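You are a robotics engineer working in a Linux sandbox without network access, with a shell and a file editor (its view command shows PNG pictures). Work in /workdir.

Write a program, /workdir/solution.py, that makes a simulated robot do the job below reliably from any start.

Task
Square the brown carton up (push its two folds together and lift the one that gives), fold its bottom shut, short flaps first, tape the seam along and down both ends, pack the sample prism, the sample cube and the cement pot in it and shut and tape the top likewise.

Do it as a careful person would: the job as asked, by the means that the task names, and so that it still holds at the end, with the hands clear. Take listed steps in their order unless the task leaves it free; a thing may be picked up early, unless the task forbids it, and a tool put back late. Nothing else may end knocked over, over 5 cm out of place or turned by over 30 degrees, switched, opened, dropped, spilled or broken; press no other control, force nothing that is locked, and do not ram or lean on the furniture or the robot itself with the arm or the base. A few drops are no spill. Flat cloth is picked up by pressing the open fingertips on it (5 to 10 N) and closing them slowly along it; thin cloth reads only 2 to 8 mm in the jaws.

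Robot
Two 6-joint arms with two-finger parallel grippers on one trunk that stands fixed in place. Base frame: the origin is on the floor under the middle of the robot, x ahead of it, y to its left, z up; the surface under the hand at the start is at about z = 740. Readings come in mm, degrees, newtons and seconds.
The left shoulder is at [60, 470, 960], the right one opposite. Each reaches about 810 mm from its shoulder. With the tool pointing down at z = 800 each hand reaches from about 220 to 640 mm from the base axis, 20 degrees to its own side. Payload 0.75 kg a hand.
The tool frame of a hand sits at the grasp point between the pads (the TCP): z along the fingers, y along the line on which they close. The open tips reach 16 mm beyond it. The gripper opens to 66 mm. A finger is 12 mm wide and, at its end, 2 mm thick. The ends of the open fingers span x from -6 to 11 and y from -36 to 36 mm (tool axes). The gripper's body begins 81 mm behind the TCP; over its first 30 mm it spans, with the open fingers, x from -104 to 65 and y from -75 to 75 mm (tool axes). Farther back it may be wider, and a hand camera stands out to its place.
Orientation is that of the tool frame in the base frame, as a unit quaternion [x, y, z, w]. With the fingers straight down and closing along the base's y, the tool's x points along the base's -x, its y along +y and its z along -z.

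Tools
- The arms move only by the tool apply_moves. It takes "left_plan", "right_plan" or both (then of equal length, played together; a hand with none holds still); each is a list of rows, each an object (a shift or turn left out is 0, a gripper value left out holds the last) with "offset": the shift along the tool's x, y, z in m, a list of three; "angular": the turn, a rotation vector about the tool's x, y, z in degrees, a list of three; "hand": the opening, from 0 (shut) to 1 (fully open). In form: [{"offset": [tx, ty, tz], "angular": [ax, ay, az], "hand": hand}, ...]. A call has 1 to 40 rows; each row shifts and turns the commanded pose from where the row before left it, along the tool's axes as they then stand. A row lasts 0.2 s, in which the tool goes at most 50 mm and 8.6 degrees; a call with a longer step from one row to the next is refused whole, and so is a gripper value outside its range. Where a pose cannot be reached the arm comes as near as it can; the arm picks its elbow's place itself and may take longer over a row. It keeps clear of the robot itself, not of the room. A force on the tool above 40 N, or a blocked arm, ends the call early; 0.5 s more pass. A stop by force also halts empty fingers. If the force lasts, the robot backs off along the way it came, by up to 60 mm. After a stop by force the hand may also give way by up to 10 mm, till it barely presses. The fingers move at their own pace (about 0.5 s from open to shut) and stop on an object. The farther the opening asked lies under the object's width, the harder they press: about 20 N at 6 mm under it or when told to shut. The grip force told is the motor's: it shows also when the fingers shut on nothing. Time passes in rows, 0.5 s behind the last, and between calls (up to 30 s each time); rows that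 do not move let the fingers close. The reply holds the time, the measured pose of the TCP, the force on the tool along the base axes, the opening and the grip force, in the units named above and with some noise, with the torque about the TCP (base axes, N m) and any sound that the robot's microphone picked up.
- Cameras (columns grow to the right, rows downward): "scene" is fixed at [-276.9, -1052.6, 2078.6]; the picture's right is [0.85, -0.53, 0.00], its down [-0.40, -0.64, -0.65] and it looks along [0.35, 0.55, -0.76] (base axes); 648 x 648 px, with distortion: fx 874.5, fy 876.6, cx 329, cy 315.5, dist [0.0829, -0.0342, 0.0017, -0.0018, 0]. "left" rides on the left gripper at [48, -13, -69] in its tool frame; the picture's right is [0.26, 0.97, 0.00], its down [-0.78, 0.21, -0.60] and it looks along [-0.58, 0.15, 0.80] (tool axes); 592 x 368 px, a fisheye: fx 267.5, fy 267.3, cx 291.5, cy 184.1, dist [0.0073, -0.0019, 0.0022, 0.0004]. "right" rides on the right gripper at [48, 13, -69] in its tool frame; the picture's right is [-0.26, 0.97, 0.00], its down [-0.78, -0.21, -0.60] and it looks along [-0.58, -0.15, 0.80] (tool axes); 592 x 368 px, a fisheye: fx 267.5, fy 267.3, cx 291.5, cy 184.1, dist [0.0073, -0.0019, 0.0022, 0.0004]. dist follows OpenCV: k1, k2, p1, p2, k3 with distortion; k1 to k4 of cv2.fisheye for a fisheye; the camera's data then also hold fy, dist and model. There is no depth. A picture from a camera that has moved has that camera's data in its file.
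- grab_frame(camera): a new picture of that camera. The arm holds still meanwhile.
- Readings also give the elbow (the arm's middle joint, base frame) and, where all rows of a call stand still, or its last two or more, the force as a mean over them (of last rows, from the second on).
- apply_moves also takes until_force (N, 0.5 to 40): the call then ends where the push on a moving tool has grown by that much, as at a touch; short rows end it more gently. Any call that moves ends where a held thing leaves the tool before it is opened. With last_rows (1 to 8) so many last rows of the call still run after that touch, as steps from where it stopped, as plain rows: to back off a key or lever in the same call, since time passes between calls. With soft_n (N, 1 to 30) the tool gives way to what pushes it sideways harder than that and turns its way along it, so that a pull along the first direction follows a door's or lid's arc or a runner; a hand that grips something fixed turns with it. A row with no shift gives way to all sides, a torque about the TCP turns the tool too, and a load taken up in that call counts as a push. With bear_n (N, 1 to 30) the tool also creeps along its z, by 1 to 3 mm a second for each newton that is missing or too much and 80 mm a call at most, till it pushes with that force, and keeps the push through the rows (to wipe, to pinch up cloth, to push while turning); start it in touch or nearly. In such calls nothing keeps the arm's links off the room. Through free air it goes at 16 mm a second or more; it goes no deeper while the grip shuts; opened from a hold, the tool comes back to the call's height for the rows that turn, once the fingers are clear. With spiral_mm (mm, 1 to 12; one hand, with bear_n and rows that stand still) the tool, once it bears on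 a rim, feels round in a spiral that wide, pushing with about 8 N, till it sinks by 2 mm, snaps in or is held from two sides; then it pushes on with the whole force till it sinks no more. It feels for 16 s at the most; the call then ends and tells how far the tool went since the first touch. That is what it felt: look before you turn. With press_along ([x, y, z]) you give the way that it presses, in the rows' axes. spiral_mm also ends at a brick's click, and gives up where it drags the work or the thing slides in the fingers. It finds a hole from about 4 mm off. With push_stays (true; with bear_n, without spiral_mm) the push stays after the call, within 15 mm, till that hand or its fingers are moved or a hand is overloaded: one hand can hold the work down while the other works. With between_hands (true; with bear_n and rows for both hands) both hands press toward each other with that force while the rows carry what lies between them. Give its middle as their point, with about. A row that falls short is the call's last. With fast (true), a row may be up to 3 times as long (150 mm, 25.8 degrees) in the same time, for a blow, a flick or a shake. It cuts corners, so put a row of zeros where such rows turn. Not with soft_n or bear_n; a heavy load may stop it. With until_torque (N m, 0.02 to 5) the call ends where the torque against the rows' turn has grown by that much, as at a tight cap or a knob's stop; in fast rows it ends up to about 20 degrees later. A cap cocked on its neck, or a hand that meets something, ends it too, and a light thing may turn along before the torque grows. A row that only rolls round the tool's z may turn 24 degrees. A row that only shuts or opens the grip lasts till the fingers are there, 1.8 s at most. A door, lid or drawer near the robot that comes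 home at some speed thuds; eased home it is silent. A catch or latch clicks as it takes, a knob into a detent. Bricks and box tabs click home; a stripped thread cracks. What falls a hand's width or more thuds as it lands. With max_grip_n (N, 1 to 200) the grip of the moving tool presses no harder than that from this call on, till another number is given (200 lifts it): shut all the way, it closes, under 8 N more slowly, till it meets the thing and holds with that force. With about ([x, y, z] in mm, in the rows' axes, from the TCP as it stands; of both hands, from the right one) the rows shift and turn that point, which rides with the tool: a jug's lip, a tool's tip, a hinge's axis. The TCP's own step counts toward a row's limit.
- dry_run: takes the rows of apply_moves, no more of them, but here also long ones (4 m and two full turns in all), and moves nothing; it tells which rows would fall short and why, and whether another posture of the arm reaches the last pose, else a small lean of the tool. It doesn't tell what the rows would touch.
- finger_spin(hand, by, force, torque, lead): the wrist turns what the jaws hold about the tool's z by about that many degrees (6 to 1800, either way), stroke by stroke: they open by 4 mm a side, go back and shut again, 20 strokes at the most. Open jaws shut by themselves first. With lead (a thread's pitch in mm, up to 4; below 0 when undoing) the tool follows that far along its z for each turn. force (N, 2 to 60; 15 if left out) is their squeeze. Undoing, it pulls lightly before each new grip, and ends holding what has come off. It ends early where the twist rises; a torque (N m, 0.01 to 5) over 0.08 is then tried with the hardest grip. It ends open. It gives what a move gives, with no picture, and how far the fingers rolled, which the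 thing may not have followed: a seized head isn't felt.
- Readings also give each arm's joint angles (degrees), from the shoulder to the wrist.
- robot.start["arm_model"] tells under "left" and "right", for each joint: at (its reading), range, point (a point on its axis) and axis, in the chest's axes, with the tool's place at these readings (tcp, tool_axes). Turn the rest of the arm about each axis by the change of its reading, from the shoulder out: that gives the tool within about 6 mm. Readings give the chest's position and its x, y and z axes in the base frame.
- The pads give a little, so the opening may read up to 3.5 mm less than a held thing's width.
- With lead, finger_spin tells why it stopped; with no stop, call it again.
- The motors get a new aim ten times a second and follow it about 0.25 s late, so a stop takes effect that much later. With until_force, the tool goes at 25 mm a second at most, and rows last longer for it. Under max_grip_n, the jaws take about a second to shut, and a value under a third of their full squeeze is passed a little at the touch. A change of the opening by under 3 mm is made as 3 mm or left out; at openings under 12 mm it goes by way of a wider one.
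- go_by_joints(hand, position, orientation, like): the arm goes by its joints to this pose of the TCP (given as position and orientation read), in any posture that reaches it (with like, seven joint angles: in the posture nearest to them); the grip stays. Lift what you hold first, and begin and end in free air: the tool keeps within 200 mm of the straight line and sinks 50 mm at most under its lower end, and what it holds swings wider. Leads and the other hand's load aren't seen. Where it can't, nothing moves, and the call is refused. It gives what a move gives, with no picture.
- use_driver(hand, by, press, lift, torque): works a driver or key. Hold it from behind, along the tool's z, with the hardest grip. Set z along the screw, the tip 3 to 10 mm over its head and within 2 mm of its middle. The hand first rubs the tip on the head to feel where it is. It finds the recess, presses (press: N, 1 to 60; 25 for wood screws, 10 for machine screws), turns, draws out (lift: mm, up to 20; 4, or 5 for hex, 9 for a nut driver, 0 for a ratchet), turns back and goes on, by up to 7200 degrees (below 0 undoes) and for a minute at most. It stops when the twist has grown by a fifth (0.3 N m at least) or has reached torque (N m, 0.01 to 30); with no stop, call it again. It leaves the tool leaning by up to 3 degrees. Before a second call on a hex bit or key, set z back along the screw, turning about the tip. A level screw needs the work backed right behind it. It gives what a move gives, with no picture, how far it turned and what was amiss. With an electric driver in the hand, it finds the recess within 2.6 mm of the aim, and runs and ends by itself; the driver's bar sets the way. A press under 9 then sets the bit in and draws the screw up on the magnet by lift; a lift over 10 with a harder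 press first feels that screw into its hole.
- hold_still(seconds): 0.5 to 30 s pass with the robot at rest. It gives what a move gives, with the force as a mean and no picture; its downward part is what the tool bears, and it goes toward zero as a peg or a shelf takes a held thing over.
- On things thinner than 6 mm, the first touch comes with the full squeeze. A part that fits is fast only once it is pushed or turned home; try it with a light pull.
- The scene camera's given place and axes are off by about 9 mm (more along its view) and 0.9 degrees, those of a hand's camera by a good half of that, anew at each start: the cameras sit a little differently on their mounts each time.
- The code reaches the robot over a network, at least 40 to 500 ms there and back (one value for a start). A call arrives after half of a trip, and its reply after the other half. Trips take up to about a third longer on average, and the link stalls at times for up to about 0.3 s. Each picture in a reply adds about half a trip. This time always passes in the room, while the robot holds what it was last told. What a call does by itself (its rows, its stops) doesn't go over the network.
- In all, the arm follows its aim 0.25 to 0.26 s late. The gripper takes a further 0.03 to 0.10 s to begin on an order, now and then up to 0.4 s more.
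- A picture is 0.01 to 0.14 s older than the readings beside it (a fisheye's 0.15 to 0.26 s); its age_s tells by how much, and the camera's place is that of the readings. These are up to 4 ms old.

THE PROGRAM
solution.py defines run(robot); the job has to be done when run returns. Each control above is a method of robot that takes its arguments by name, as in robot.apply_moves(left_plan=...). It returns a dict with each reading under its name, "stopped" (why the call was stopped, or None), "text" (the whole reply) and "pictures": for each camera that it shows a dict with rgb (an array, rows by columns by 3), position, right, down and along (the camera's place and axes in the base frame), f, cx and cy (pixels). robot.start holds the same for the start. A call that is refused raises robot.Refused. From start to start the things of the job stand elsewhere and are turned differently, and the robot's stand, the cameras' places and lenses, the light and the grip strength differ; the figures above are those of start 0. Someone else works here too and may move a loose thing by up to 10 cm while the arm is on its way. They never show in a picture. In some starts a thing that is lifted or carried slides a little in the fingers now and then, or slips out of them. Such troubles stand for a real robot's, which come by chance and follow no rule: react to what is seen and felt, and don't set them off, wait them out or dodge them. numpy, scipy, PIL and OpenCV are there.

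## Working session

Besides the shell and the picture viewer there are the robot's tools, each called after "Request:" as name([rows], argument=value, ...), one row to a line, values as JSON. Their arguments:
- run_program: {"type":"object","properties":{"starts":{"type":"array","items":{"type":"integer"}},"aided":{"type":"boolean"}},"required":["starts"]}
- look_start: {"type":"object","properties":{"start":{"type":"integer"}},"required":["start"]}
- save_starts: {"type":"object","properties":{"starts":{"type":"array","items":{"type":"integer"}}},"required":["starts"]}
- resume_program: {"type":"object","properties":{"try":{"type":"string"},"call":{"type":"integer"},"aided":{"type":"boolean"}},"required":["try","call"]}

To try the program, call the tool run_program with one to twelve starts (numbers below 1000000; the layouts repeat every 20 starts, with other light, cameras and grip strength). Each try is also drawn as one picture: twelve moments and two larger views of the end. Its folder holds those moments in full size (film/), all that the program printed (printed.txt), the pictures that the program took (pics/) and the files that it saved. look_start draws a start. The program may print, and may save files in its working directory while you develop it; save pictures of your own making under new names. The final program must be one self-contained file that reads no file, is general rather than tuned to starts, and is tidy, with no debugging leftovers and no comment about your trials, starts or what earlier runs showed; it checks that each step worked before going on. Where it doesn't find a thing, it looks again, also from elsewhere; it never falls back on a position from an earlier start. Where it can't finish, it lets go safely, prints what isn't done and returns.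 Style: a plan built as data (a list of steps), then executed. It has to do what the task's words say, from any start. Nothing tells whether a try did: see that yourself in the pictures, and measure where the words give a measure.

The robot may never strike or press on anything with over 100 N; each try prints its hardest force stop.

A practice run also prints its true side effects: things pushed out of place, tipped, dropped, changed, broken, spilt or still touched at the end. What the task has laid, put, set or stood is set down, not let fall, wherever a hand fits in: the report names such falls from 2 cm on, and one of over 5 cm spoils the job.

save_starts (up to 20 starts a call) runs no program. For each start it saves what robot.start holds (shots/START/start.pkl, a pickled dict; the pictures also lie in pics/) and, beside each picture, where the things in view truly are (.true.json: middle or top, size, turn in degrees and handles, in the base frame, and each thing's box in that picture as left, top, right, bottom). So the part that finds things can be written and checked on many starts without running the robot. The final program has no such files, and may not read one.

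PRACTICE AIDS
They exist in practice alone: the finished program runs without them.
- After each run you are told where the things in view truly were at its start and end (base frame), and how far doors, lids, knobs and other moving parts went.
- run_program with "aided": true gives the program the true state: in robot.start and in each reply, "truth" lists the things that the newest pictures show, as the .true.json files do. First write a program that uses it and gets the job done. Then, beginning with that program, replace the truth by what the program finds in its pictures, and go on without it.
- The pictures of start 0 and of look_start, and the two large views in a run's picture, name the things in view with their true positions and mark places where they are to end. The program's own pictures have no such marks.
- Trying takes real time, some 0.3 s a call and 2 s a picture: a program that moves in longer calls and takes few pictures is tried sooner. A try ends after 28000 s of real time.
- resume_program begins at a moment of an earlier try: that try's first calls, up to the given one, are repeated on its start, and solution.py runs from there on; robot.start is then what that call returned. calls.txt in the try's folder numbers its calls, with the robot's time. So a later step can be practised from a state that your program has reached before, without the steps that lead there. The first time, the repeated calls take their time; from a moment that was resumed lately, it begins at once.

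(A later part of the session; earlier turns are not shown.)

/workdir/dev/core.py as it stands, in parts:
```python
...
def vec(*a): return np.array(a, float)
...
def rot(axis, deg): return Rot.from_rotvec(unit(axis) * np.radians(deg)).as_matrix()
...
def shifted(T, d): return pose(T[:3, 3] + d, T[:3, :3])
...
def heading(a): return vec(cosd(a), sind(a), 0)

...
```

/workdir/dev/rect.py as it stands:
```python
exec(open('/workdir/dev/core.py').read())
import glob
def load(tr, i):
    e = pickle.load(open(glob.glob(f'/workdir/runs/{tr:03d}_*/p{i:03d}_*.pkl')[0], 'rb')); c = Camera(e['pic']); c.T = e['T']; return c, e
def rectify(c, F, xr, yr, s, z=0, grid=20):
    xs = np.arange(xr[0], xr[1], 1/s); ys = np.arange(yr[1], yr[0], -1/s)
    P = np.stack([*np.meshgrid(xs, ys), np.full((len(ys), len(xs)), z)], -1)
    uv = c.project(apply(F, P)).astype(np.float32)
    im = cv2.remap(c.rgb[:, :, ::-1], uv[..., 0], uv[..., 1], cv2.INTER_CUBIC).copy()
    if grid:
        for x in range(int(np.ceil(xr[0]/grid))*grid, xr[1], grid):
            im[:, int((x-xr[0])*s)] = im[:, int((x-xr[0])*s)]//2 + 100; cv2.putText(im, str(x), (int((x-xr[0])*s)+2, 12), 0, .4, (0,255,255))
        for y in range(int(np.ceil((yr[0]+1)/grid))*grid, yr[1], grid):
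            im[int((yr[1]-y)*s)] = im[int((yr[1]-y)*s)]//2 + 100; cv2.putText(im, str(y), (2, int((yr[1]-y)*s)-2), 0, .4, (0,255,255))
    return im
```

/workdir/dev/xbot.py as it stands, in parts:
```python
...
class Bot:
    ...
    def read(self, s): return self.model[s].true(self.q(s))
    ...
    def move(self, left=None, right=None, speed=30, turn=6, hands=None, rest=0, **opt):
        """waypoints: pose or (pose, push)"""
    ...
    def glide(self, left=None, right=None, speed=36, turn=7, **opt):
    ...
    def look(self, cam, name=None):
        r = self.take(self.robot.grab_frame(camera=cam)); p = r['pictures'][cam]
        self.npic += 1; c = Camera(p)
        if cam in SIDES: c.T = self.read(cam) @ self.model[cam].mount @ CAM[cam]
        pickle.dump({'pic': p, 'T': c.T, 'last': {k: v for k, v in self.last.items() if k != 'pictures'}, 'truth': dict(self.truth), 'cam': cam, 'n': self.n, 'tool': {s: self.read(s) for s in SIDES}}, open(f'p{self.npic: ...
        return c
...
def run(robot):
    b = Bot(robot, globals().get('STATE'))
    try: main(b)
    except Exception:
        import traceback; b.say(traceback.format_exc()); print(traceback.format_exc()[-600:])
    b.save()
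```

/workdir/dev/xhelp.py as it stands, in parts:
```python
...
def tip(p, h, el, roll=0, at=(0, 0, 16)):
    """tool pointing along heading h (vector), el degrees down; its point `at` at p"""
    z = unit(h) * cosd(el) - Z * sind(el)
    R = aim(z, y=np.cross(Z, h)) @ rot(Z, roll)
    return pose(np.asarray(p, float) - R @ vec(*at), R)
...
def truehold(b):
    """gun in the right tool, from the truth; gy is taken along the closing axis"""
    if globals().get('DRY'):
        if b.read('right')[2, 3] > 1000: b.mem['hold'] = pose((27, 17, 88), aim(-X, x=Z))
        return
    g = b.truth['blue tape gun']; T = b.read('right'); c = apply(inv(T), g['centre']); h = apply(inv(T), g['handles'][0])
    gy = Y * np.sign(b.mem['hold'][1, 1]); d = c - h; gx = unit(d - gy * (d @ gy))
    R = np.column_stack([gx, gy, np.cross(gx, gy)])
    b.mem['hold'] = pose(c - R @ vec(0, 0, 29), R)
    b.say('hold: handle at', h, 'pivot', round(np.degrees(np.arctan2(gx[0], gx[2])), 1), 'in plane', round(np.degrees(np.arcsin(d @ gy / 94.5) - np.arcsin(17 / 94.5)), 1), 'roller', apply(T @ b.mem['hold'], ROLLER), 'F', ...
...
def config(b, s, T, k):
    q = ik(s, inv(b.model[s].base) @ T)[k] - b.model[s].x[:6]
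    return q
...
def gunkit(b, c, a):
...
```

Request:
resume_program(try="runs/039_start14", call=145, aided=true)

```text
start 14: the program ran to its end; ended at 223 s after 11 calls; force stops 0; side effects: sp gun is still touched; picture: runs/040_start14/film.png
truly, at the start (base frame, mm): brown carton middle [400.0, -165.0, 742.0], turned -90.0 degrees; sample prism middle [536.0, 168.0, 760.0], turned -50.0 degrees; brown carton inside top [350.0, -165.0, 828.0], turned -90.0 degrees; sample cube middle [318.0, 72.0, 765.0], turned -53.0 degrees; cement pot middle [417.0, 162.0, 763.0], turned 175.0 degrees; brown carton back wall middle [400.0, -335.0, 752.0], turned to 178.0 degrees (shut 90.0, open 0.0); brown carton right wall middle [400.0, -370.0, 745.0], turned to 2.0 degrees (shut 90.0, open 0.0); brown carton back top flap middle [499.0, -335.0, 752.0], turned to 0.0 degrees (shut 90.0, open 0.0); brown carton back bottom flap middle [301.0, -335.0, 752.0], turned to 0.0 degrees (shut 90.0, open 0.0); brown carton right top flap middle [495.0, -370.0, 745.0], turned to -0.0 degrees (shut 90.0, open 0.0); brown carton right bottom flap middle [305.0, -370.0, 745.0], turned to -0.0 degrees (shut 90.0, open 0.0); brown carton left wall middle [400.0, -130.0, 749.0], turned to 2.0 degrees (shut 90.0, open 0.0); brown carton front top flap middle [499.0, -165.0, 742.0], turned to 0.0 degrees (shut 90.0, open 0.0); brown carton front bottom flap middle [301.0, -165.0, 742.0], turned to 0.0 degrees (shut 90.0, open 0.0); brown carton left top flap middle [495.0, -130.0, 749.0], turned to 0.0 degrees (shut 90.0, open 0.0); brown carton left bottom flap middle [305.0, -130.0, 749.0], turned to 0.0 degrees (shut 90.0, open 0.0)
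truly, at the end (base frame, mm): brown carton middle [295.0, -77.0, 881.0], turned -99.0 degrees; sample prism middle [536.0, 168.0, 760.0], turned -50.0 degrees; sample cube middle [310.0, 71.0, 765.0], turned -59.0 degrees; cement pot middle [417.0, 162.0, 763.0], turned 175.0 degrees; blue tape gun middle [364.0, -218.0, 1095.0], turned 81.0 degrees; brown carton left bottom flap middle [390.0, -15.0, 931.0], turned to 92.7 degrees (shut 90.0, open 0.0); brown carton left wall middle [398.0, 27.0, 881.0], turned to 87.7 degrees (shut 90.0, open 0.0); brown carton front bottom flap middle [337.0, -84.0, 937.0], turned to 90.3 degrees (shut 90.0, open 0.0); brown carton right bottom flap middle [370.0, -172.0, 931.0], turned to 93.3 degrees (shut 90.0, open 0.0); brown carton back bottom flap middle [423.0, -103.0, 937.0], turned to 90.3 degrees (shut 90.0, open 0.0); brown carton left top flap middle [398.0, 26.0, 787.0], turned to 0.9 degrees (shut 90.0, open 0.0); brown carton right wall middle [362.0, -214.0, 881.0], turned to 87.7 degrees (shut 90.0, open 0.0); brown carton back wall middle [465.0, -110.0, 881.0], turned to 92.3 degrees (shut 90.0, open 0.0); brown carton front top flap middle [295.0, -77.0, 783.0], turned to -0.1 degrees (shut 90.0, open 0.0); brown carton back top flap middle [464.0, -110.0, 783.0], turned to 1.8 degrees (shut 90.0, open 0.0); brown carton right top flap middle [361.0, -214.0, 786.0], turned to -0.0 degrees (shut 90.0, open 0.0)
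truly, parts that move: brown carton back wall turns from 90 (shut) to 0 (open) degrees: 178 at the start, 92.3 to 178 on the way, 92.3 at the end; brown carton right wall turns from 90 (shut) to 0 (open) degrees: 2 at the start, 2 to 87.7 on the way, 87.7 at the end; brown carton back top flap turns from 90 (shut) to 0 (open) degrees: 0 at the start, 0 to 2.9 on the way, 1.8 at the end; brown carton back bottom flap turns from 90 (shut) to 0 (open) degrees: 0 at the start, 0 to 90.4 on the way, 90.3 at the end; brown carton right top flap turns from 90 (shut) to 0 (open) degrees: -0 at the start, -0 to -0 on the way, -0 at the end; brown carton right bottom flap turns from 90 (shut) to 0 (open) degrees: -0 at the start, -0 to 93.3 on the way, 93.3 at the end; brown carton left wall turns from 90 (shut) to 0 (open) degrees: 2 at the start, 2 to 87.7 on the way, 87.7 at the end; brown carton front top flap turns from 90 (shut) to 0 (open) degrees: 0 at the start, -1.1 to 0 on the way, -0.1 at the end
```

```bash
cd /workdir; dev/lg | cut -c1-170; python3 dev/show.py 40 c3 x0.9
```

```text
[145] hold: handle at [ 1.6 -1.7 -0. ] pivot -5.1 in plane 4.9 roller [390.  -40.7 949.1] F [-4.6 -3.6 -1.3] 
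[146] left off roller [-52.8  -0.8  67.6] gamma -66 slip [ 0.  -0.3  0. ] F [-4.3 -2.5 -0.1] box [295, -77, 881] -99.0 [90, 90]
[150]  roller [-53.   -0.7  67.6] gamma -66 slip [ 0.  -0.2  0. ] F [-3.3 -2.6  0.3] box [295, -77, 881] -99.0 [90, 90]
[151]   ! {'heard': 'rip'}
[151] (-20, 68) roller [-19.3   2.1  66.7] gamma -65 slip [ 0.  -0.5  0. ] F [4.5 4.2 7.5] box [295, -77, 881] -99.0 [90, 90]
[152]   ! {'heard': 'rip, rip'}
[152] (40, 68) roller [38.8  4.4 66.8] gamma -65 slip [ 0.  -0.6  0. ] F [3.9 3.7 6.4] box [295, -77, 881] -99.0 [90, 90]
[153]   ! {'heard': 'rip, rip'}
[153] (100, 68) roller [100.1   3.1  65.4] gamma -60 slip [ 0.  -0.5  0. ] F [3.1 2.5 5.3] box [295, -77, 881] -99.0 [90, 90]
```

View /workdir/tmp/s.png

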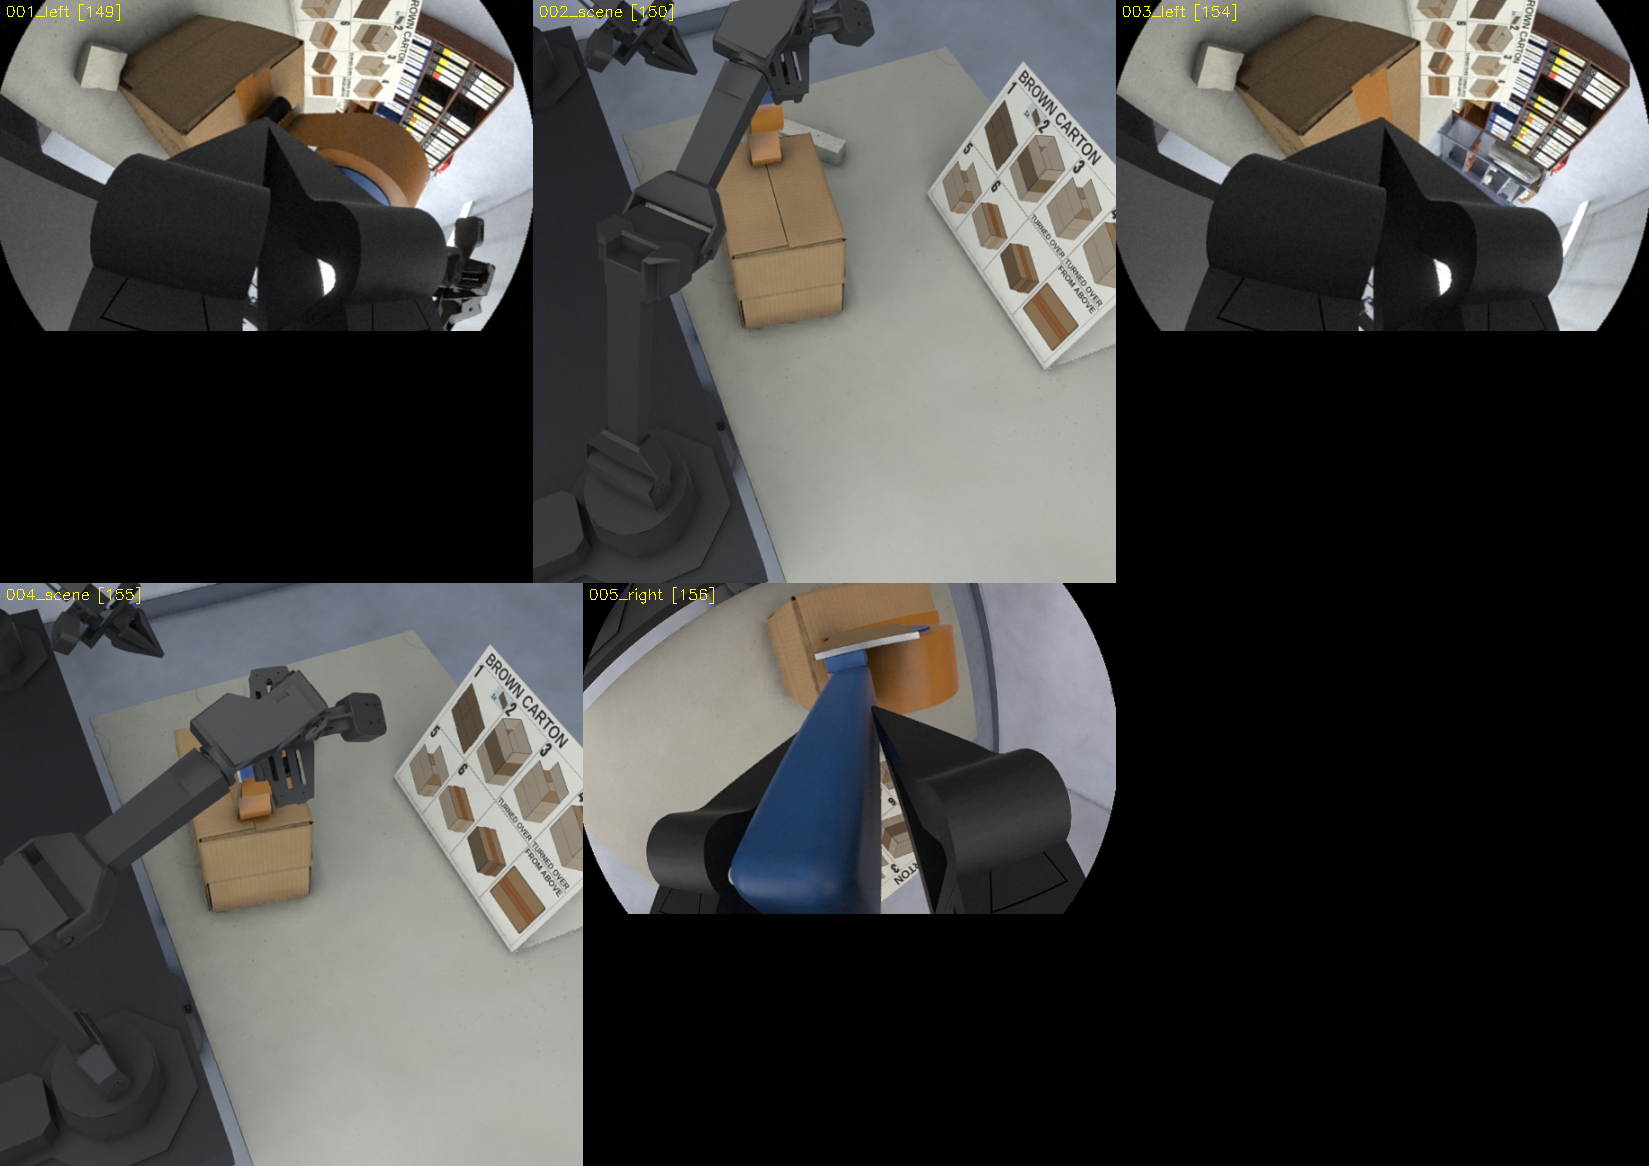

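```bash
cd /workdir; python3 - <<'EOF'
exec(open('dev/rect.py').read())
c,e = load(40,3); im = c.rgb[0:200,130:380,::-1].astype(float); im = 255*(im/255)**.6
a = cv2.resize(im.astype(np.uint8), None, fx=3.5, fy=3.5, interpolation=cv2.INTER_CUBIC)
cv2.imwrite('tmp/s.png', a)
EOF
ls runs/040_start14/film; cat runs/040_start14/calls.txt | tail -5 | cut -c1-200
```

```text
00_180s.png
01_192s.png
02_192s.png
03_203s.png
04_203s.png
05_207s.png
06_207s.png
07_213s.png
08_213s.png
09_223s.png
10_223s.png
11_223s.png
152 218.4 s apply_moves
153 222.3 s apply_moves
154 222.4 s grab_frame
155 222.5 s grab_frame
156 222.7 s grab_frame
```

View /workdir/tmp/s.png

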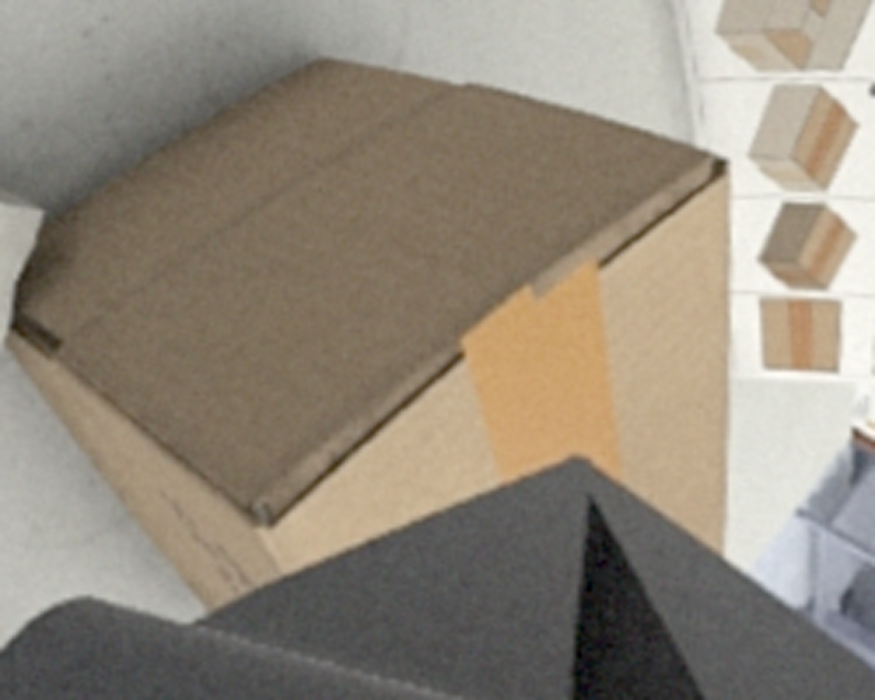

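```bash
cd /workdir
python3 - <<'EOF'
s = open('dev/xhelp.py').read()
s = s.replace("""    R = np.column_stack([gx, gy, np.cross(gx, gy)])
""", """    R = np.column_stack([gx, gy, np.cross(gx, gy)]) @ rot(Z, np.degrees(np.arcsin(d @ gy / 94.5) - np.arcsin(17 / 94.5)))
""")
s = s.replace("""        if b.read('right')[2, 3] > 1000:""", """        if b.read('right')[2, 3] > 1000 and abs(b.mem['hold'][2, 0]) < .9:""")
open('dev/xhelp.py','w').write(s)
EOF
cat > dev/x28.py <<'EOF'
START = 14
def main(b):
    c = vec(380.5, -93.5, 881.5); a = heading(-99); n = np.cross(Z, a)
    W, st = gunkit(b, c, a)
    L = tip(c - 20*a - 50*n + 59.5*Z, heading(-50), 45, roll=90, at=(2.5, 0, 16))
    b.glide(left=config(b, 'left', shifted(L, vec(-20, 40, 50)), 0)); b.move(left=[L, (L, -12*Z)], speed=10); st('held')
    for al, z, g, F in ((122, 71.5, -50, 1*a - 8*Z), (132, 68, -45, -3*a - 5*Z), (136, 59, -40, -5*a - 2*Z), (136, 45, -38, -5*a - 1*Z), (136, 25, -35, -5*a - 1*Z), (136, 5, -35, -5*a - 1*Z)):
        b.move(right=(W(al, z, g), F), speed=5, turn=2, rest=2); st((al, z))
    b.look('scene'); b.look('right')
    for g in (-45, -52, -58, -64):
        b.move(right=(W(136, 5, g), -5*a), speed=5, turn=2, rest=2); st(g)
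    b.look('scene')
    b.move(right=W(170, 5, -55), speed=5, turn=2, rest=2); st('off'); b.look('scene')
    b.move(right=W(220, 60, -55), speed=5, turn=2, rest=2); st('away'); b.look('scene')
EOF
dev/go x28.py 40 156
```

```text
runs/040_start14 call 156
```

Request:
resume_program(try="runs/040_start14", call=156, aided=true)

```text
start 14: the program ran to its end; ended at 260 s after 19 calls; force stops 0; side effects: sp carton front bottom is still touched; sp gun is still touched; picture: runs/041_start14/film.png
truly, at the start (base frame, mm): brown carton middle [400.0, -165.0, 742.0], turned -90.0 degrees; sample prism middle [536.0, 168.0, 760.0], turned -50.0 degrees; brown carton inside top [350.0, -165.0, 828.0], turned -90.0 degrees; sample cube middle [318.0, 72.0, 765.0], turned -53.0 degrees; cement pot middle [417.0, 162.0, 763.0], turned 175.0 degrees; brown carton back wall middle [400.0, -335.0, 752.0], turned to 178.0 degrees (shut 90.0, open 0.0); brown carton right wall middle [400.0, -370.0, 745.0], turned to 2.0 degrees (shut 90.0, open 0.0); brown carton back top flap middle [499.0, -335.0, 752.0], turned to 0.0 degrees (shut 90.0, open 0.0); brown carton back bottom flap middle [301.0, -335.0, 752.0], turned to 0.0 degrees (shut 90.0, open 0.0); brown carton right top flap middle [495.0, -370.0, 745.0], turned to -0.0 degrees (shut 90.0, open 0.0); brown carton right bottom flap middle [305.0, -370.0, 745.0], turned to -0.0 degrees (shut 90.0, open 0.0); brown carton left wall middle [400.0, -130.0, 749.0], turned to 2.0 degrees (shut 90.0, open 0.0); brown carton front top flap middle [499.0, -165.0, 742.0], turned to 0.0 degrees (shut 90.0, open 0.0); brown carton front bottom flap middle [301.0, -165.0, 742.0], turned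 to 0.0 degrees (shut 90.0, open 0.0); brown carton left top flap middle [495.0, -130.0, 749.0], turned to 0.0 degrees (shut 90.0, open 0.0); brown carton left bottom flap middle [305.0, -130.0, 749.0], turned to 0.0 degrees (shut 90.0, open 0.0)
truly, at the end (base frame, mm): brown carton middle [295.0, -77.0, 881.0], turned -99.0 degrees; sample prism middle [536.0, 168.0, 760.0], turned -50.0 degrees; brown carton inside top [381.0, -90.0, 931.0], turned -99.0 degrees; sample cube middle [310.0, 71.0, 765.0], turned -59.0 degrees; brown carton front bottom flap middle [338.0, -84.0, 937.0], turned to 90.3 degrees (shut 90.0, open 0.0); brown carton left bottom flap middle [391.0, -16.0, 931.0], turned to 92.7 degrees (shut 90.0, open 0.0); brown carton back bottom flap middle [423.0, -103.0, 937.0], turned to 90.1 degrees (shut 90.0, open 0.0); blue tape gun middle [338.0, -356.0, 1079.0], turned 81.0 degrees; brown carton right bottom flap middle [370.0, -172.0, 931.0], turned to 93.3 degrees (shut 90.0, open 0.0); brown carton back wall middle [466.0, -110.0, 881.0], turned to 92.3 degrees (shut 90.0, open 0.0); brown carton front top flap middle [295.0, -77.0, 783.0], turned to -0.5 degrees (shut 90.0, open 0.0); brown carton right wall middle [362.0, -214.0, 881.0], turned to 87.7 degrees (shut 90.0, open 0.0); brown carton right top flap middle [362.0, -214.0, 786.0], turned to -0.0 degrees (shut 90.0, open 0.0)
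truly, parts that move: brown carton back wall turns from 90 (shut) to 0 (open) degrees: 178 at the start, 92.3 to 178 on the way, 92.3 at the end; brown carton right wall turns from 90 (shut) to 0 (open) degrees: 2 at the start, 2 to 87.7 on the way, 87.7 at the end; brown carton back top flap turns from 90 (shut) to 0 (open) degrees: 0 at the start, 0 to 2.9 on the way, 2.2 at the end; brown carton back bottom flap turns from 90 (shut) to 0 (open) degrees: 0 at the start, 0 to 90.4 on the way, 90.1 at the end; brown carton right top flap turns from 90 (shut) to 0 (open) degrees: -0 at the start, -0 to -0 on the way, -0 at the end; brown carton right bottom flap turns from 90 (shut) to 0 (open) degrees: -0 at the start, -0 to 93.3 on the way, 93.3 at the end; brown carton left wall turns from 90 (shut) to 0 (open) degrees: 2 at the start, 2 to 2 on the way, 2 at the end; brown carton front top flap turns from 90 (shut) to 0 (open) degrees: 0 at the start, -1.1 to 0 on the way, -0.5 at the end
```

```bash
cd /workdir; dev/lg | cut -c1-170; python3 dev/show.py 41 scene c4 x1.6 @130,100,400,420
```

```text
[156] hold: handle at [ 1.  -1.7 -0.6] pivot -5.3 in plane 4.8 roller [ 370.5 -180.7  949.6] F [3.1 2.4 4.4] 
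[158] held roller [90.   4.  67.7] gamma -56 slip [-0.  -0.2 -0.4] F [3.3 1.5 3.4] box [295, -77, 881] -99.0 [90, 90]
[159]   ! {'heard': 'rip'}
[159] (122, 71.5) roller [152.5   1.5  50.9] gamma -57 slip [-0.  -0.6 -5.4] F [ 2.   0.1 -1.4] box [295, -77, 881] -99.0 [90, 90]
[160] (132, 68) roller [149.5  -4.1  50.4] gamma -51 slip [-0.  -0.2 -5.3] F [ 4.1  0.2 -2.4] box [295, -77, 881] -99.0 [90, 90]
[161] (136, 59) roller [141.8  -4.   49.9] gamma -44 slip [-0.  -0.1 -5.1] F [ 3.7  0.1 -2.4] box [295, -77, 881] -99.0 [90, 90]
[162] (136, 45) roller [140.   -6.   38.4] gamma -42 slip [ 0.   0.3 -5.3] F [ 1.2  0.1 -2.3] box [295, -77, 881] -99.0 [90, 90]
[163] (136, 25) roller [140.7  -4.4  14.9] gamma -39 slip [-0.  -0.3 -5.7] F [ 0.6 -0.2 -2.1] box [295, -77, 881] -99.0 [90, 90]
[164] (136, 5) roller [139.4  -1.1  -2.6] gamma -39 slip [-0.  -0.5 -5.2] F [ 0.1 -0.2 -2.2] box [295, -77, 881] -99.0 [90, 90]
[167] -45 roller [138.2  -4.4   0.8] gamma -48 slip [-0.  -0.3 -5.1] F [ 0.9 -0.2 -6.2] box [295, -77, 881] -99.0 [90, 90]
[168]   ! {'heard': 'snap'}
[168] -52 roller [140.3  -4.7   1.9] gamma -55 slip [-0.  -0.1 -5.3] F [-3.7 -1.9 -5.1] box [295, -77, 881] -99.0 [90, 90]
[169] -58 roller [145.5  -3.3   3.5] gamma -62 slip [-0.  -0.3 -5.8] F [-3.6 -2.9 -5.2] box [295, -77, 881] -99.0 [90, 90]
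[170] -64 roller [152.8  -1.6   6.2] gamma -69 slip [-0.  -0.3 -6.8] F [-4.4 -6.3 -1.2] box [295, -77, 881] -99.0 [90, 90]
[172] off roller [194.1   1.1  -5.2] gamma -61 slip [-0.  -0.2 -6.2] F [ 4.2  0.8 -2.6] box [295, -77, 881] -99.0 [90, 90]
[174] away roller [244.1  -1.3  48.8] gamma -61 slip [ 0.   0.2 -6.3] F [-3.4  0.7 -7.2] box [295, -77, 881] -99.0 [90, 90]
```

View /workdir/tmp/s.png

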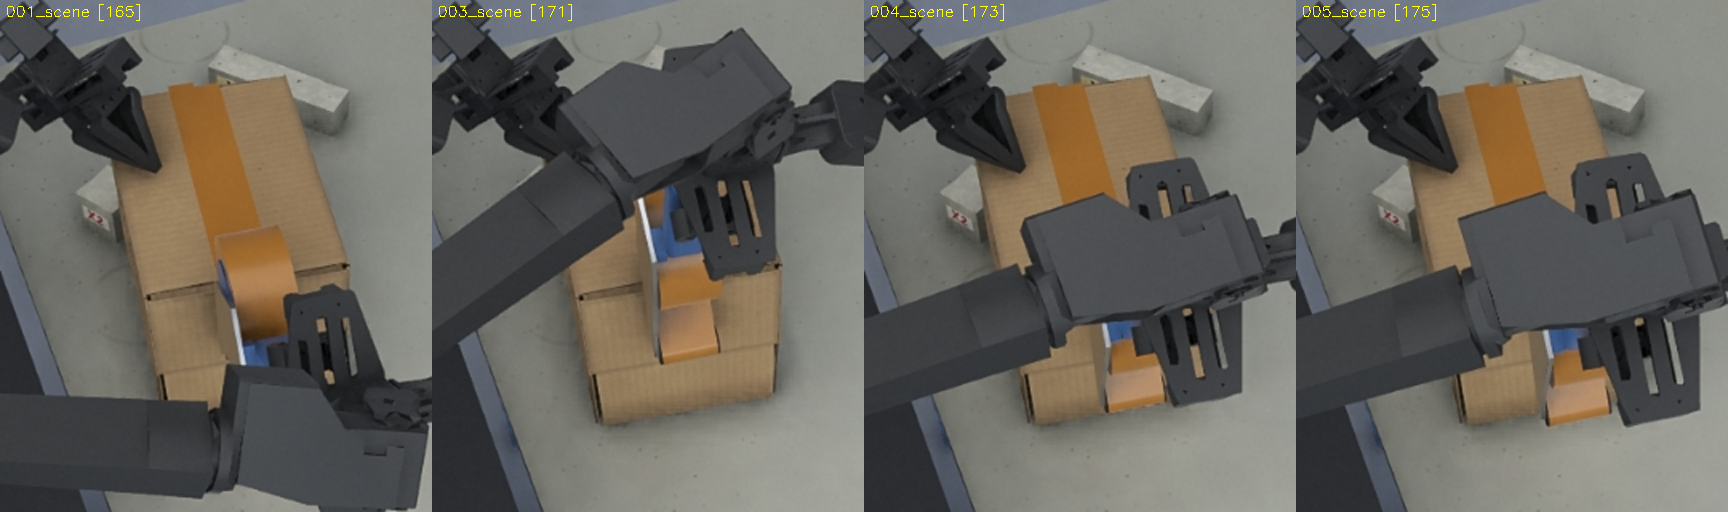

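```bash
cd /workdir; cat > dev/x29.py <<'EOF'
START = 14
def main(b):
    c = vec(380.5, -93.5, 881.5); a = heading(-99); n = np.cross(Z, a)
    W, st = gunkit(b, c, a)
    b.move(right=W(400, 30, -90, 60), speed=20, turn=4, rest=2); b.look('scene'); b.look('right')
EOF
dev/go x29.py 41 175
```

```text
runs/041_start14 call 175
```

Request:
resume_program(try="runs/041_start14", call=175, aided=true)

```text
start 14: the program ran to its end; ended at 263 s after 3 calls; force stops 0; side effects: sp carton front bottom is still touched; sp gun is still touched; picture: runs/042_start14/film.png
truly, at the start (base frame, mm): brown carton middle [400.0, -165.0, 742.0], turned -90.0 degrees; sample prism middle [536.0, 168.0, 760.0], turned -50.0 degrees; brown carton inside top [350.0, -165.0, 828.0], turned -90.0 degrees; sample cube middle [318.0, 72.0, 765.0], turned -53.0 degrees; cement pot middle [417.0, 162.0, 763.0], turned 175.0 degrees; brown carton back wall middle [400.0, -335.0, 752.0], turned to 178.0 degrees (shut 90.0, open 0.0); brown carton right wall middle [400.0, -370.0, 745.0], turned to 2.0 degrees (shut 90.0, open 0.0); brown carton back top flap middle [499.0, -335.0, 752.0], turned to 0.0 degrees (shut 90.0, open 0.0); brown carton back bottom flap middle [301.0, -335.0, 752.0], turned to 0.0 degrees (shut 90.0, open 0.0); brown carton right top flap middle [495.0, -370.0, 745.0], turned to -0.0 degrees (shut 90.0, open 0.0); brown carton right bottom flap middle [305.0, -370.0, 745.0], turned to -0.0 degrees (shut 90.0, open 0.0); brown carton left wall middle [400.0, -130.0, 749.0], turned to 2.0 degrees (shut 90.0, open 0.0); brown carton front top flap middle [499.0, -165.0, 742.0], turned to 0.0 degrees (shut 90.0, open 0.0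); brown carton front bottom flap middle [301.0, -165.0, 742.0], turned to 0.0 degrees (shut 90.0, open 0.0); brown carton left top flap middle [495.0, -130.0, 749.0], turned to 0.0 degrees (shut 90.0, open 0.0); brown carton left bottom flap middle [305.0, -130.0, 749.0], turned to 0.0 degrees (shut 90.0, open 0.0)
truly, at the end (base frame, mm): brown carton middle [295.0, -77.0, 881.0], turned -99.0 degrees; sample prism middle [536.0, 168.0, 760.0], turned -50.0 degrees; brown carton inside top [381.0, -90.0, 931.0], turned -99.0 degrees; sample cube middle [310.0, 71.0, 765.0], turned -59.0 degrees; cement pot middle [417.0, 162.0, 763.0], turned 175.0 degrees; brown carton front bottom flap middle [338.0, -84.0, 937.0], turned to 90.3 degrees (shut 90.0, open 0.0); brown carton left bottom flap middle [391.0, -16.0, 931.0], turned to 92.7 degrees (shut 90.0, open 0.0); brown carton back bottom flap middle [423.0, -103.0, 937.0], turned to 90.1 degrees (shut 90.0, open 0.0); blue tape gun middle [383.0, -448.0, 1053.0], turned -72.0 degrees; brown carton right bottom flap middle [370.0, -172.0, 931.0], turned to 93.3 degrees (shut 90.0, open 0.0); brown carton left wall middle [399.0, 27.0, 881.0], turned to 87.7 degrees (shut 90.0, open 0.0); brown carton back wall middle [466.0, -110.0, 881.0], turned to 92.3 degrees (shut 90.0, open 0.0); brown carton front top flap middle [295.0, -77.0, 783.0], turned to -0.5 degrees (shut 90.0, open 0.0); brown carton right wall middle [362.0, -214.0, 881.0], turned to 87.7 degrees (shut 90.0, open 0.0); brown carton left top flap middle [399.0, 26.0, 786.0], turned to 0.9 degrees (shut 90.0, open 0.0); brown carton back top flap middle [464.0, -110.0, 783.0], turned to 2.2 degrees (shut 90.0, open 0.0)
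truly, parts that move: brown carton back wall turns from 90 (shut) to 0 (open) degrees: 178 at the start, 92.3 to 178 on the way, 92.3 at the end; brown carton right wall turns from 90 (shut) to 0 (open) degrees: 2 at the start, 2 to 87.7 on the way, 87.7 at the end; brown carton back top flap turns from 90 (shut) to 0 (open) degrees: 0 at the start, 0 to 2.2 on the way, 2.2 at the end; brown carton back bottom flap turns from 90 (shut) to 0 (open) degrees: 0 at the start, 0 to 90.3 on the way, 90.1 at the end; brown carton right top flap turns from 90 (shut) to 0 (open) degrees: -0 at the start, -0 to -0 on the way, -0 at the end; brown carton right bottom flap turns from 90 (shut) to 0 (open) degrees: -0 at the start, -0 to 93.3 on the way, 93.3 at the end; brown carton left wall turns from 90 (shut) to 0 (open) degrees: 2 at the start, 2 to 87.7 on the way, 87.7 at the end; brown carton front top flap turns from 90 (shut) to 0 (open) degrees: 0 at the start, -0.5 to 0 on the way, -0.5 at the end
```

```bash
cd /workdir; dev/lg | cut -c1-170; python3 dev/show.py 42 scene c4 x2.5 @130,100,400,420
```

```text
[175] hold: handle at [-0.2 -0.6  0.8] pivot -5.2 in plane -1.5 roller [ 341.1 -334.4  930.3] F [-3.4  0.4 -6.9] 
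```

View /workdir/tmp/s.png

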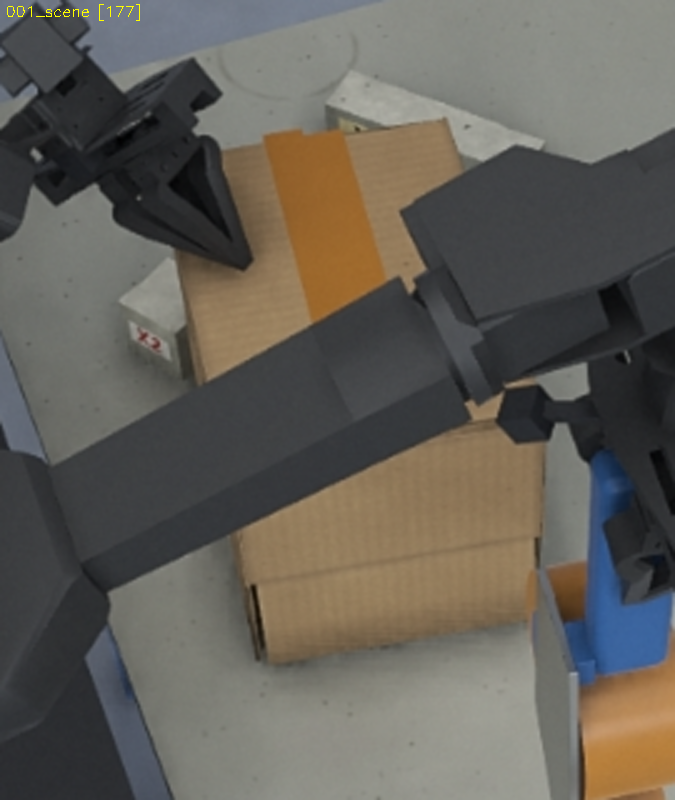

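```bash
cd /workdir
cat > dev/x30.py <<'EOF'
START = 14
def main(b):
    c = vec(380.5, -93.5, 881.5); a = heading(-99); n = np.cross(Z, a)
    W, st = gunkit(b, c, a)
    for al in (136, 131, 126, 121, 116):
        b.move(right=W(al, 12, -35), speed=3, turn=2, rest=3); st(al)
    b.move(right=W(150, 12, -35), speed=5, turn=2, rest=2); st('off')
    b.move(right=W(170, 12, -35, 0), speed=5, turn=2, rest=2); st('off'); b.look('scene'); b.look('right')
    for al in (200, 240, 280):
        b.move(right=W(al, 12, -50), speed=5, turn=2, rest=2); st(al)
    b.move(right=W(330, 12, -50), speed=5, turn=2, rest=2); st('away');b.look('scene'); b.look('right')
EOF
dev/go x30.py 41 164
```

```text
runs/041_start14 call 164
```

Request:
resume_program(try="runs/041_start14", call=164, aided=true)

```text
start 14: the program ran to its end; ended at 266 s after 15 calls; force stops 0; side effects: sp carton front bottom is still touched; sp gun is still touched; picture: runs/043_start14/film.png
truly, at the start (base frame, mm): brown carton middle [400.0, -165.0, 742.0], turned -90.0 degrees; sample prism middle [536.0, 168.0, 760.0], turned -50.0 degrees; brown carton inside top [350.0, -165.0, 828.0], turned -90.0 degrees; sample cube middle [318.0, 72.0, 765.0], turned -53.0 degrees; cement pot middle [417.0, 162.0, 763.0], turned 175.0 degrees; brown carton back wall middle [400.0, -335.0, 752.0], turned to 178.0 degrees (shut 90.0, open 0.0); brown carton right wall middle [400.0, -370.0, 745.0], turned to 2.0 degrees (shut 90.0, open 0.0); brown carton back top flap middle [499.0, -335.0, 752.0], turned to 0.0 degrees (shut 90.0, open 0.0); brown carton back bottom flap middle [301.0, -335.0, 752.0], turned to 0.0 degrees (shut 90.0, open 0.0); brown carton right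 top flap middle [495.0, -370.0, 745.0], turned to -0.0 degrees (shut 90.0, open 0.0); brown carton right bottom flap middle [305.0, -370.0, 745.0], turned to -0.0 degrees (shut 90.0, open 0.0); brown carton left wall middle [400.0, -130.0, 749.0], turned to 2.0 degrees (shut 90.0, open 0.0); brown carton front top flap middle [499.0, -165.0, 742.0], turned to 0.0 degrees (shut 90.0, open 0.0); brown carton front bottom flap middle [301.0, -165.0, 742.0], turned to 0.0 degrees (shut 90.0, open 0.0); brown carton left top flap middle [495.0, -130.0, 749.0], turned to 0.0 degrees (shut 90.0, open 0.0); brown carton left bottom flap middle [305.0, -130.0, 749.0], turned to 0.0 degrees (shut 90.0, open 0.0)
truly, at the end (base frame, mm): brown carton middle [295.0, -77.0, 881.0], turned -99.0 degrees; sample prism middle [536.0, 168.0, 760.0], turned -50.0 degrees; brown carton inside top [381.0, -90.0, 931.0], turned -99.0 degrees; sample cube middle [310.0, 71.0, 765.0], turned -59.0 degrees; cement pot middle [417.0, 162.0, 763.0], turned 175.0 degrees; brown carton front bottom flap middle [338.0, -84.0, 937.0], turned to 90.3 degrees (shut 90.0, open 0.0); brown carton left bottom flap middle [391.0, -16.0, 931.0], turned to 92.7 degrees (shut 90.0, open 0.0); brown carton back bottom flap middle [423.0, -103.0, 937.0], turned to 90.0 degrees (shut 90.0, open 0.0); blue tape gun middle [321.0, -473.0, 1028.0], turned 81.0 degrees; brown carton right bottom flap middle [370.0, -172.0, 931.0], turned to 93.3 degrees (shut 90.0, open 0.0); brown carton left wall middle [399.0, 27.0, 881.0], turned to 87.7 degrees (shut 90.0, open 0.0); brown carton back wall middle [466.0, -110.0, 881.0], turned to 92.3 degrees (shut 90.0, open 0.0); brown carton front top flap middle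 [295.0, -77.0, 783.0], turned to -0.5 degrees (shut 90.0, open 0.0); brown carton right wall middle [362.0, -214.0, 881.0], turned to 87.7 degrees (shut 90.0, open 0.0); brown carton left top flap middle [399.0, 26.0, 787.0], turned to 0.9 degrees (shut 90.0, open 0.0); brown carton back top flap middle [464.0, -110.0, 783.0], turned to 2.1 degrees (shut 90.0, open 0.0)
truly, parts that move: brown carton back wall turns from 90 (shut) to 0 (open) degrees: 178 at the start, 92.3 to 178 on the way, 92.3 at the end; brown carton right wall turns from 90 (shut) to 0 (open) degrees: 2 at the start, 2 to 87.7 on the way, 87.7 at the end; brown carton back top flap turns from 90 (shut) to 0 (open) degrees: 0 at the start, 0 to 2.1 on the way, 2.1 at the end; brown carton back bottom flap turns from 90 (shut) to 0 (open) degrees: 0 at the start, 0 to 90.3 on the way, 90 at the end; brown carton right top flap turns from 90 (shut) to 0 (open) degrees: -0 at the start, -0 to -0 on the way, -0 at the end; brown carton right bottom flap turns from 90 (shut) to 0 (open) degrees: -0 at the start, -0 to 93.3 on the way, 93.3 at the end; brown carton left wall turns from 90 (shut) to 0 (open) degrees: 2 at the start, 2 to 87.7 on the way, 87.7 at the end; brown carton front top flap turns from 90 (shut) to 0 (open) degrees: 0 at the start, -0.5 to 0 on the way, -0.5 at the end
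```

```bash
cd /workdir; dev/lg | cut -c1-170; python3 dev/show.py 43 scene c4 x2 @130,100,400,420
```

```text
[164] hold: handle at [ 1.2 -0.5 -0.1] pivot -5.8 in plane -0.5 roller [ 357.6 -231.   878.9] F [ 0.2 -0.2 -2.5] 
[165] 136 roller [139.5  -2.2   8.9] gamma -36 slip [-0.   0.4 -0.8] F [ 0.6  0.2 -3. ] box [295, -77, 881] -99.0 [90, 90]
[166] 131 roller [137.4  -2.    7.9] gamma -36 slip [-0.   0.2 -0.6] F [-0.4 -2.  -2.4] box [295, -77, 881] -99.0 [90, 90]
[167] 126 roller [137.1  -0.5   2.9] gamma -37 slip [-0.   0.5 -1.5] F [ 0.5 -3.2 -3. ] box [295, -77, 881] -99.0 [90, 90]
[168] 121 roller [136.7   0.1  -2.4] gamma -39 slip [-0.   0.2 -3.1] F [ 3.1 -3.7 -3.5] box [295, -77, 881] -99.0 [90, 90]
[169] 116 roller [137.1  -1.8  -7.9] gamma -41 slip [-0.   0.6 -4.9] F [ 3.5 -3.9 -3.9] box [295, -77, 881] -99.0 [90, 90]
[170] off roller [161.8  -3.5  -1.2] gamma -39 slip [-0.   0.6 -4.5] F [-3.   1.2 -5.3] box [295, -77, 881] -99.0 [90, 90]
[171] off roller [182.5  -0.8  -1.5] gamma -40 slip [ 0.  -0.1 -4.7] F [-3.1  1.5 -5.4] box [295, -77, 881] -99.0 [90, 90]
[174]   ! {'heard': 'snap'}
[174] 200 roller [217.1   1.1   1.5] gamma -55 slip [-0.   0.2 -4.6] F [ 0.7 -0.1 -6.5] box [295, -77, 881] -99.0 [90, 90]
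[175] 240 roller [255.9  -1.1   2.4] gamma -55 slip [-0.   0.3 -4.7] F [-2.7  1.3 -6.3] box [295, -77, 881] -99.0 [90, 90]
[176] 280 roller [295.4  -0.8   1.4] gamma -55 slip [-0.   0.5 -4.8] F [-2.6  1.8 -5.9] box [295, -77, 881] -99.0 [90, 90]
[177] away roller [345.7   0.9   1.2] gamma -55 slip [ 0.  -0.1 -5.1] F [-2.5  2.3 -6.2] box [295, -77, 881] -99.0 [90, 90]
```

View /workdir/tmp/s.png

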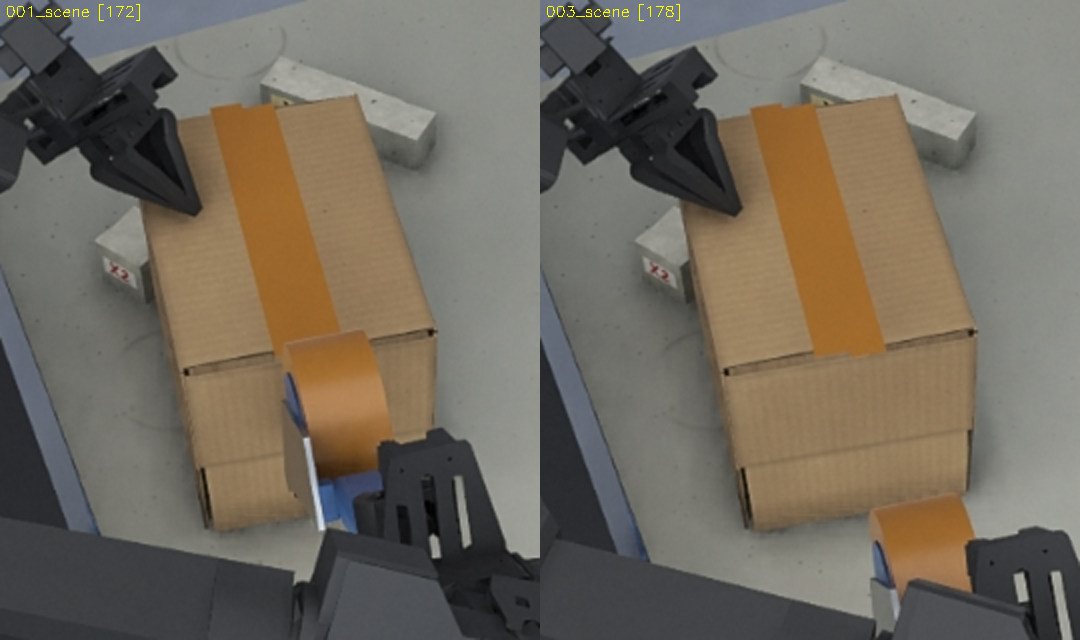

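```bash
cd /workdir; cat > dev/x31.py <<'EOF'
START = 14
def main(b):
    c = vec(380.5, -93.5, 881.5); a = heading(-99); n = np.cross(Z, a)
    say = b.say
    def go(al, z, g, F):
        b.say = lambda *x: None; W, st = gunkit(b, c, a); b.say = say
        b.move(right=(W(al, z, g), F), speed=4, turn=2, rest=2); st((al, z))
    for al, z, g, F in ((100, 71, -45, -4*Z), (112, 71, -38, -4*Z), (122, 70, -35, -3*Z - 1*a), (128, 66, -35, -3*Z - 3*a), (131, 60, -35, -1*Z - 5*a), (131, 56, -35, -6*a), (131, 50, -35, -6*a), (131, 42, -35, -6*a), (131, 34, -35, -6*a), (131, 24, -35, -6*a), (131, 12, -35, -6*a), (131, 0, -35, -6*a)):
        go(al, z, g, F)
    for g in (-42, -47, -52, -57): go(133, 0, g, -3*a)
    go(170, 0, -50, 0*a); go(300, 12, -50, 0*a); b.look('scene')
EOF
dev/go x31.py 41 158
```

```text
runs/041_start14 call 158
```

Request:
resume_program(try="runs/041_start14", call=158, aided=true)

```text
start 14: the program ran to its end; ended at 265 s after 19 calls; force stops 1, the hardest at 40 N; side effects: none; picture: runs/044_start14/film.png
truly, at the start (base frame, mm): brown carton middle [400.0, -165.0, 742.0], turned -90.0 degrees; sample prism middle [536.0, 168.0, 760.0], turned -50.0 degrees; brown carton inside top [350.0, -165.0, 828.0], turned -90.0 degrees; sample cube middle [318.0, 72.0, 765.0], turned -53.0 degrees; cement pot middle [417.0, 162.0, 763.0], turned 175.0 degrees; brown carton back wall middle [400.0, -335.0, 752.0], turned to 178.0 degrees (shut 90.0, open 0.0); brown carton right wall middle [400.0, -370.0, 745.0], turned to 2.0 degrees (shut 90.0, open 0.0); brown carton back top flap middle [499.0, -335.0, 752.0], turned to 0.0 degrees (shut 90.0, open 0.0); brown carton back bottom flap middle [301.0,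 -335.0, 752.0], turned to 0.0 degrees (shut 90.0, open 0.0); brown carton right top flap middle [495.0, -370.0, 745.0], turned to -0.0 degrees (shut 90.0, open 0.0); brown carton right bottom flap middle [305.0, -370.0, 745.0], turned to -0.0 degrees (shut 90.0, open 0.0); brown carton left wall middle [400.0, -130.0, 749.0], turned to 2.0 degrees (shut 90.0, open 0.0); brown carton front top flap middle [499.0, -165.0, 742.0], turned to 0.0 degrees (shut 90.0, open 0.0); brown carton front bottom flap middle [301.0, -165.0, 742.0], turned to 0.0 degrees (shut 90.0, open 0.0); brown carton left top flap middle [495.0, -130.0, 749.0], turned to 0.0 degrees (shut 90.0, open 0.0); brown carton left bottom flap middle [305.0, -130.0, 749.0], turned to 0.0 degrees (shut 90.0, open 0.0)
truly, at the end (base frame, mm): brown carton middle [299.0, -75.0, 881.0], turned -96.0 degrees; sample prism middle [536.0, 168.0, 760.0], turned -50.0 degrees; brown carton inside top [385.0, -85.0, 931.0], turned -96.0 degrees; sample cube middle [310.0, 71.0, 765.0], turned -59.0 degrees; cement pot middle [417.0, 162.0, 763.0], turned 175.0 degrees; brown carton front bottom flap middle [342.0, -80.0, 937.0], turned to 90.5 degrees (shut 90.0, open 0.0); brown carton left bottom flap middle [392.0, -9.0, 925.0], turned to 100.8 degrees (shut 90.0, open 0.0); brown carton back bottom flap middle [428.0, -96.0, 937.0], turned to 90.4 degrees (shut 90.0, open 0.0); brown carton right bottom flap middle [378.0, -166.0, 930.0], turned to 93.9 degrees (shut 90.0, open 0.0); brown carton left wall middle [399.0, 33.0, 881.0], turned to 87.7 degrees (shut 90.0, open 0.0); brown carton back wall middle [471.0, -101.0, 881.0], turned to 92.3 degrees (shut 90.0, open 0.0); brown carton front top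 flap middle [299.0, -75.0, 783.0], turned to -0.4 degrees (shut 90.0, open 0.0); brown carton right wall middle [371.0, -209.0, 881.0], turned to 87.7 degrees (shut 90.0, open 0.0); brown carton left top flap middle [399.0, 32.0, 787.0], turned to 1.0 degrees (shut 90.0, open 0.0); brown carton back top flap middle [470.0, -101.0, 783.0], turned to 1.6 degrees (shut 90.0, open 0.0); brown carton right top flap middle [371.0, -209.0, 787.0], turned to -0.0 degrees (shut 90.0, open 0.0)
truly, parts that move: brown carton back wall turns from 90 (shut) to 0 (open) degrees: 178 at the start, 92.3 to 178 on the way, 92.3 at the end; brown carton right wall turns from 90 (shut) to 0 (open) degrees: 2 at the start, 2 to 87.7 on the way, 87.7 at the end; brown carton back top flap turns from 90 (shut) to 0 (open) degrees: 0 at the start, 0 to 2.2 on the way, 1.6 at the end; brown carton back bottom flap turns from 90 (shut) to 0 (open) degrees: 0 at the start, 0 to 90.4 on the way, 90.4 at the end; brown carton right top flap turns from 90 (shut) to 0 (open) degrees: -0 at the start, -0 to -0 on the way, -0 at the end; brown carton right bottom flap turns from 90 (shut) to 0 (open) degrees: -0 at the start, -0 to 93.9 on the way, 93.9 at the end; brown carton left wall turns from 90 (shut) to 0 (open) degrees: 2 at the start, 2 to 87.7 on the way, 87.7 at the end; brown carton front top flap turns from 90 (shut) to 0 (open) degrees: 0 at the start, -0.6 to 0 on the way, -0.4 at the end
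```

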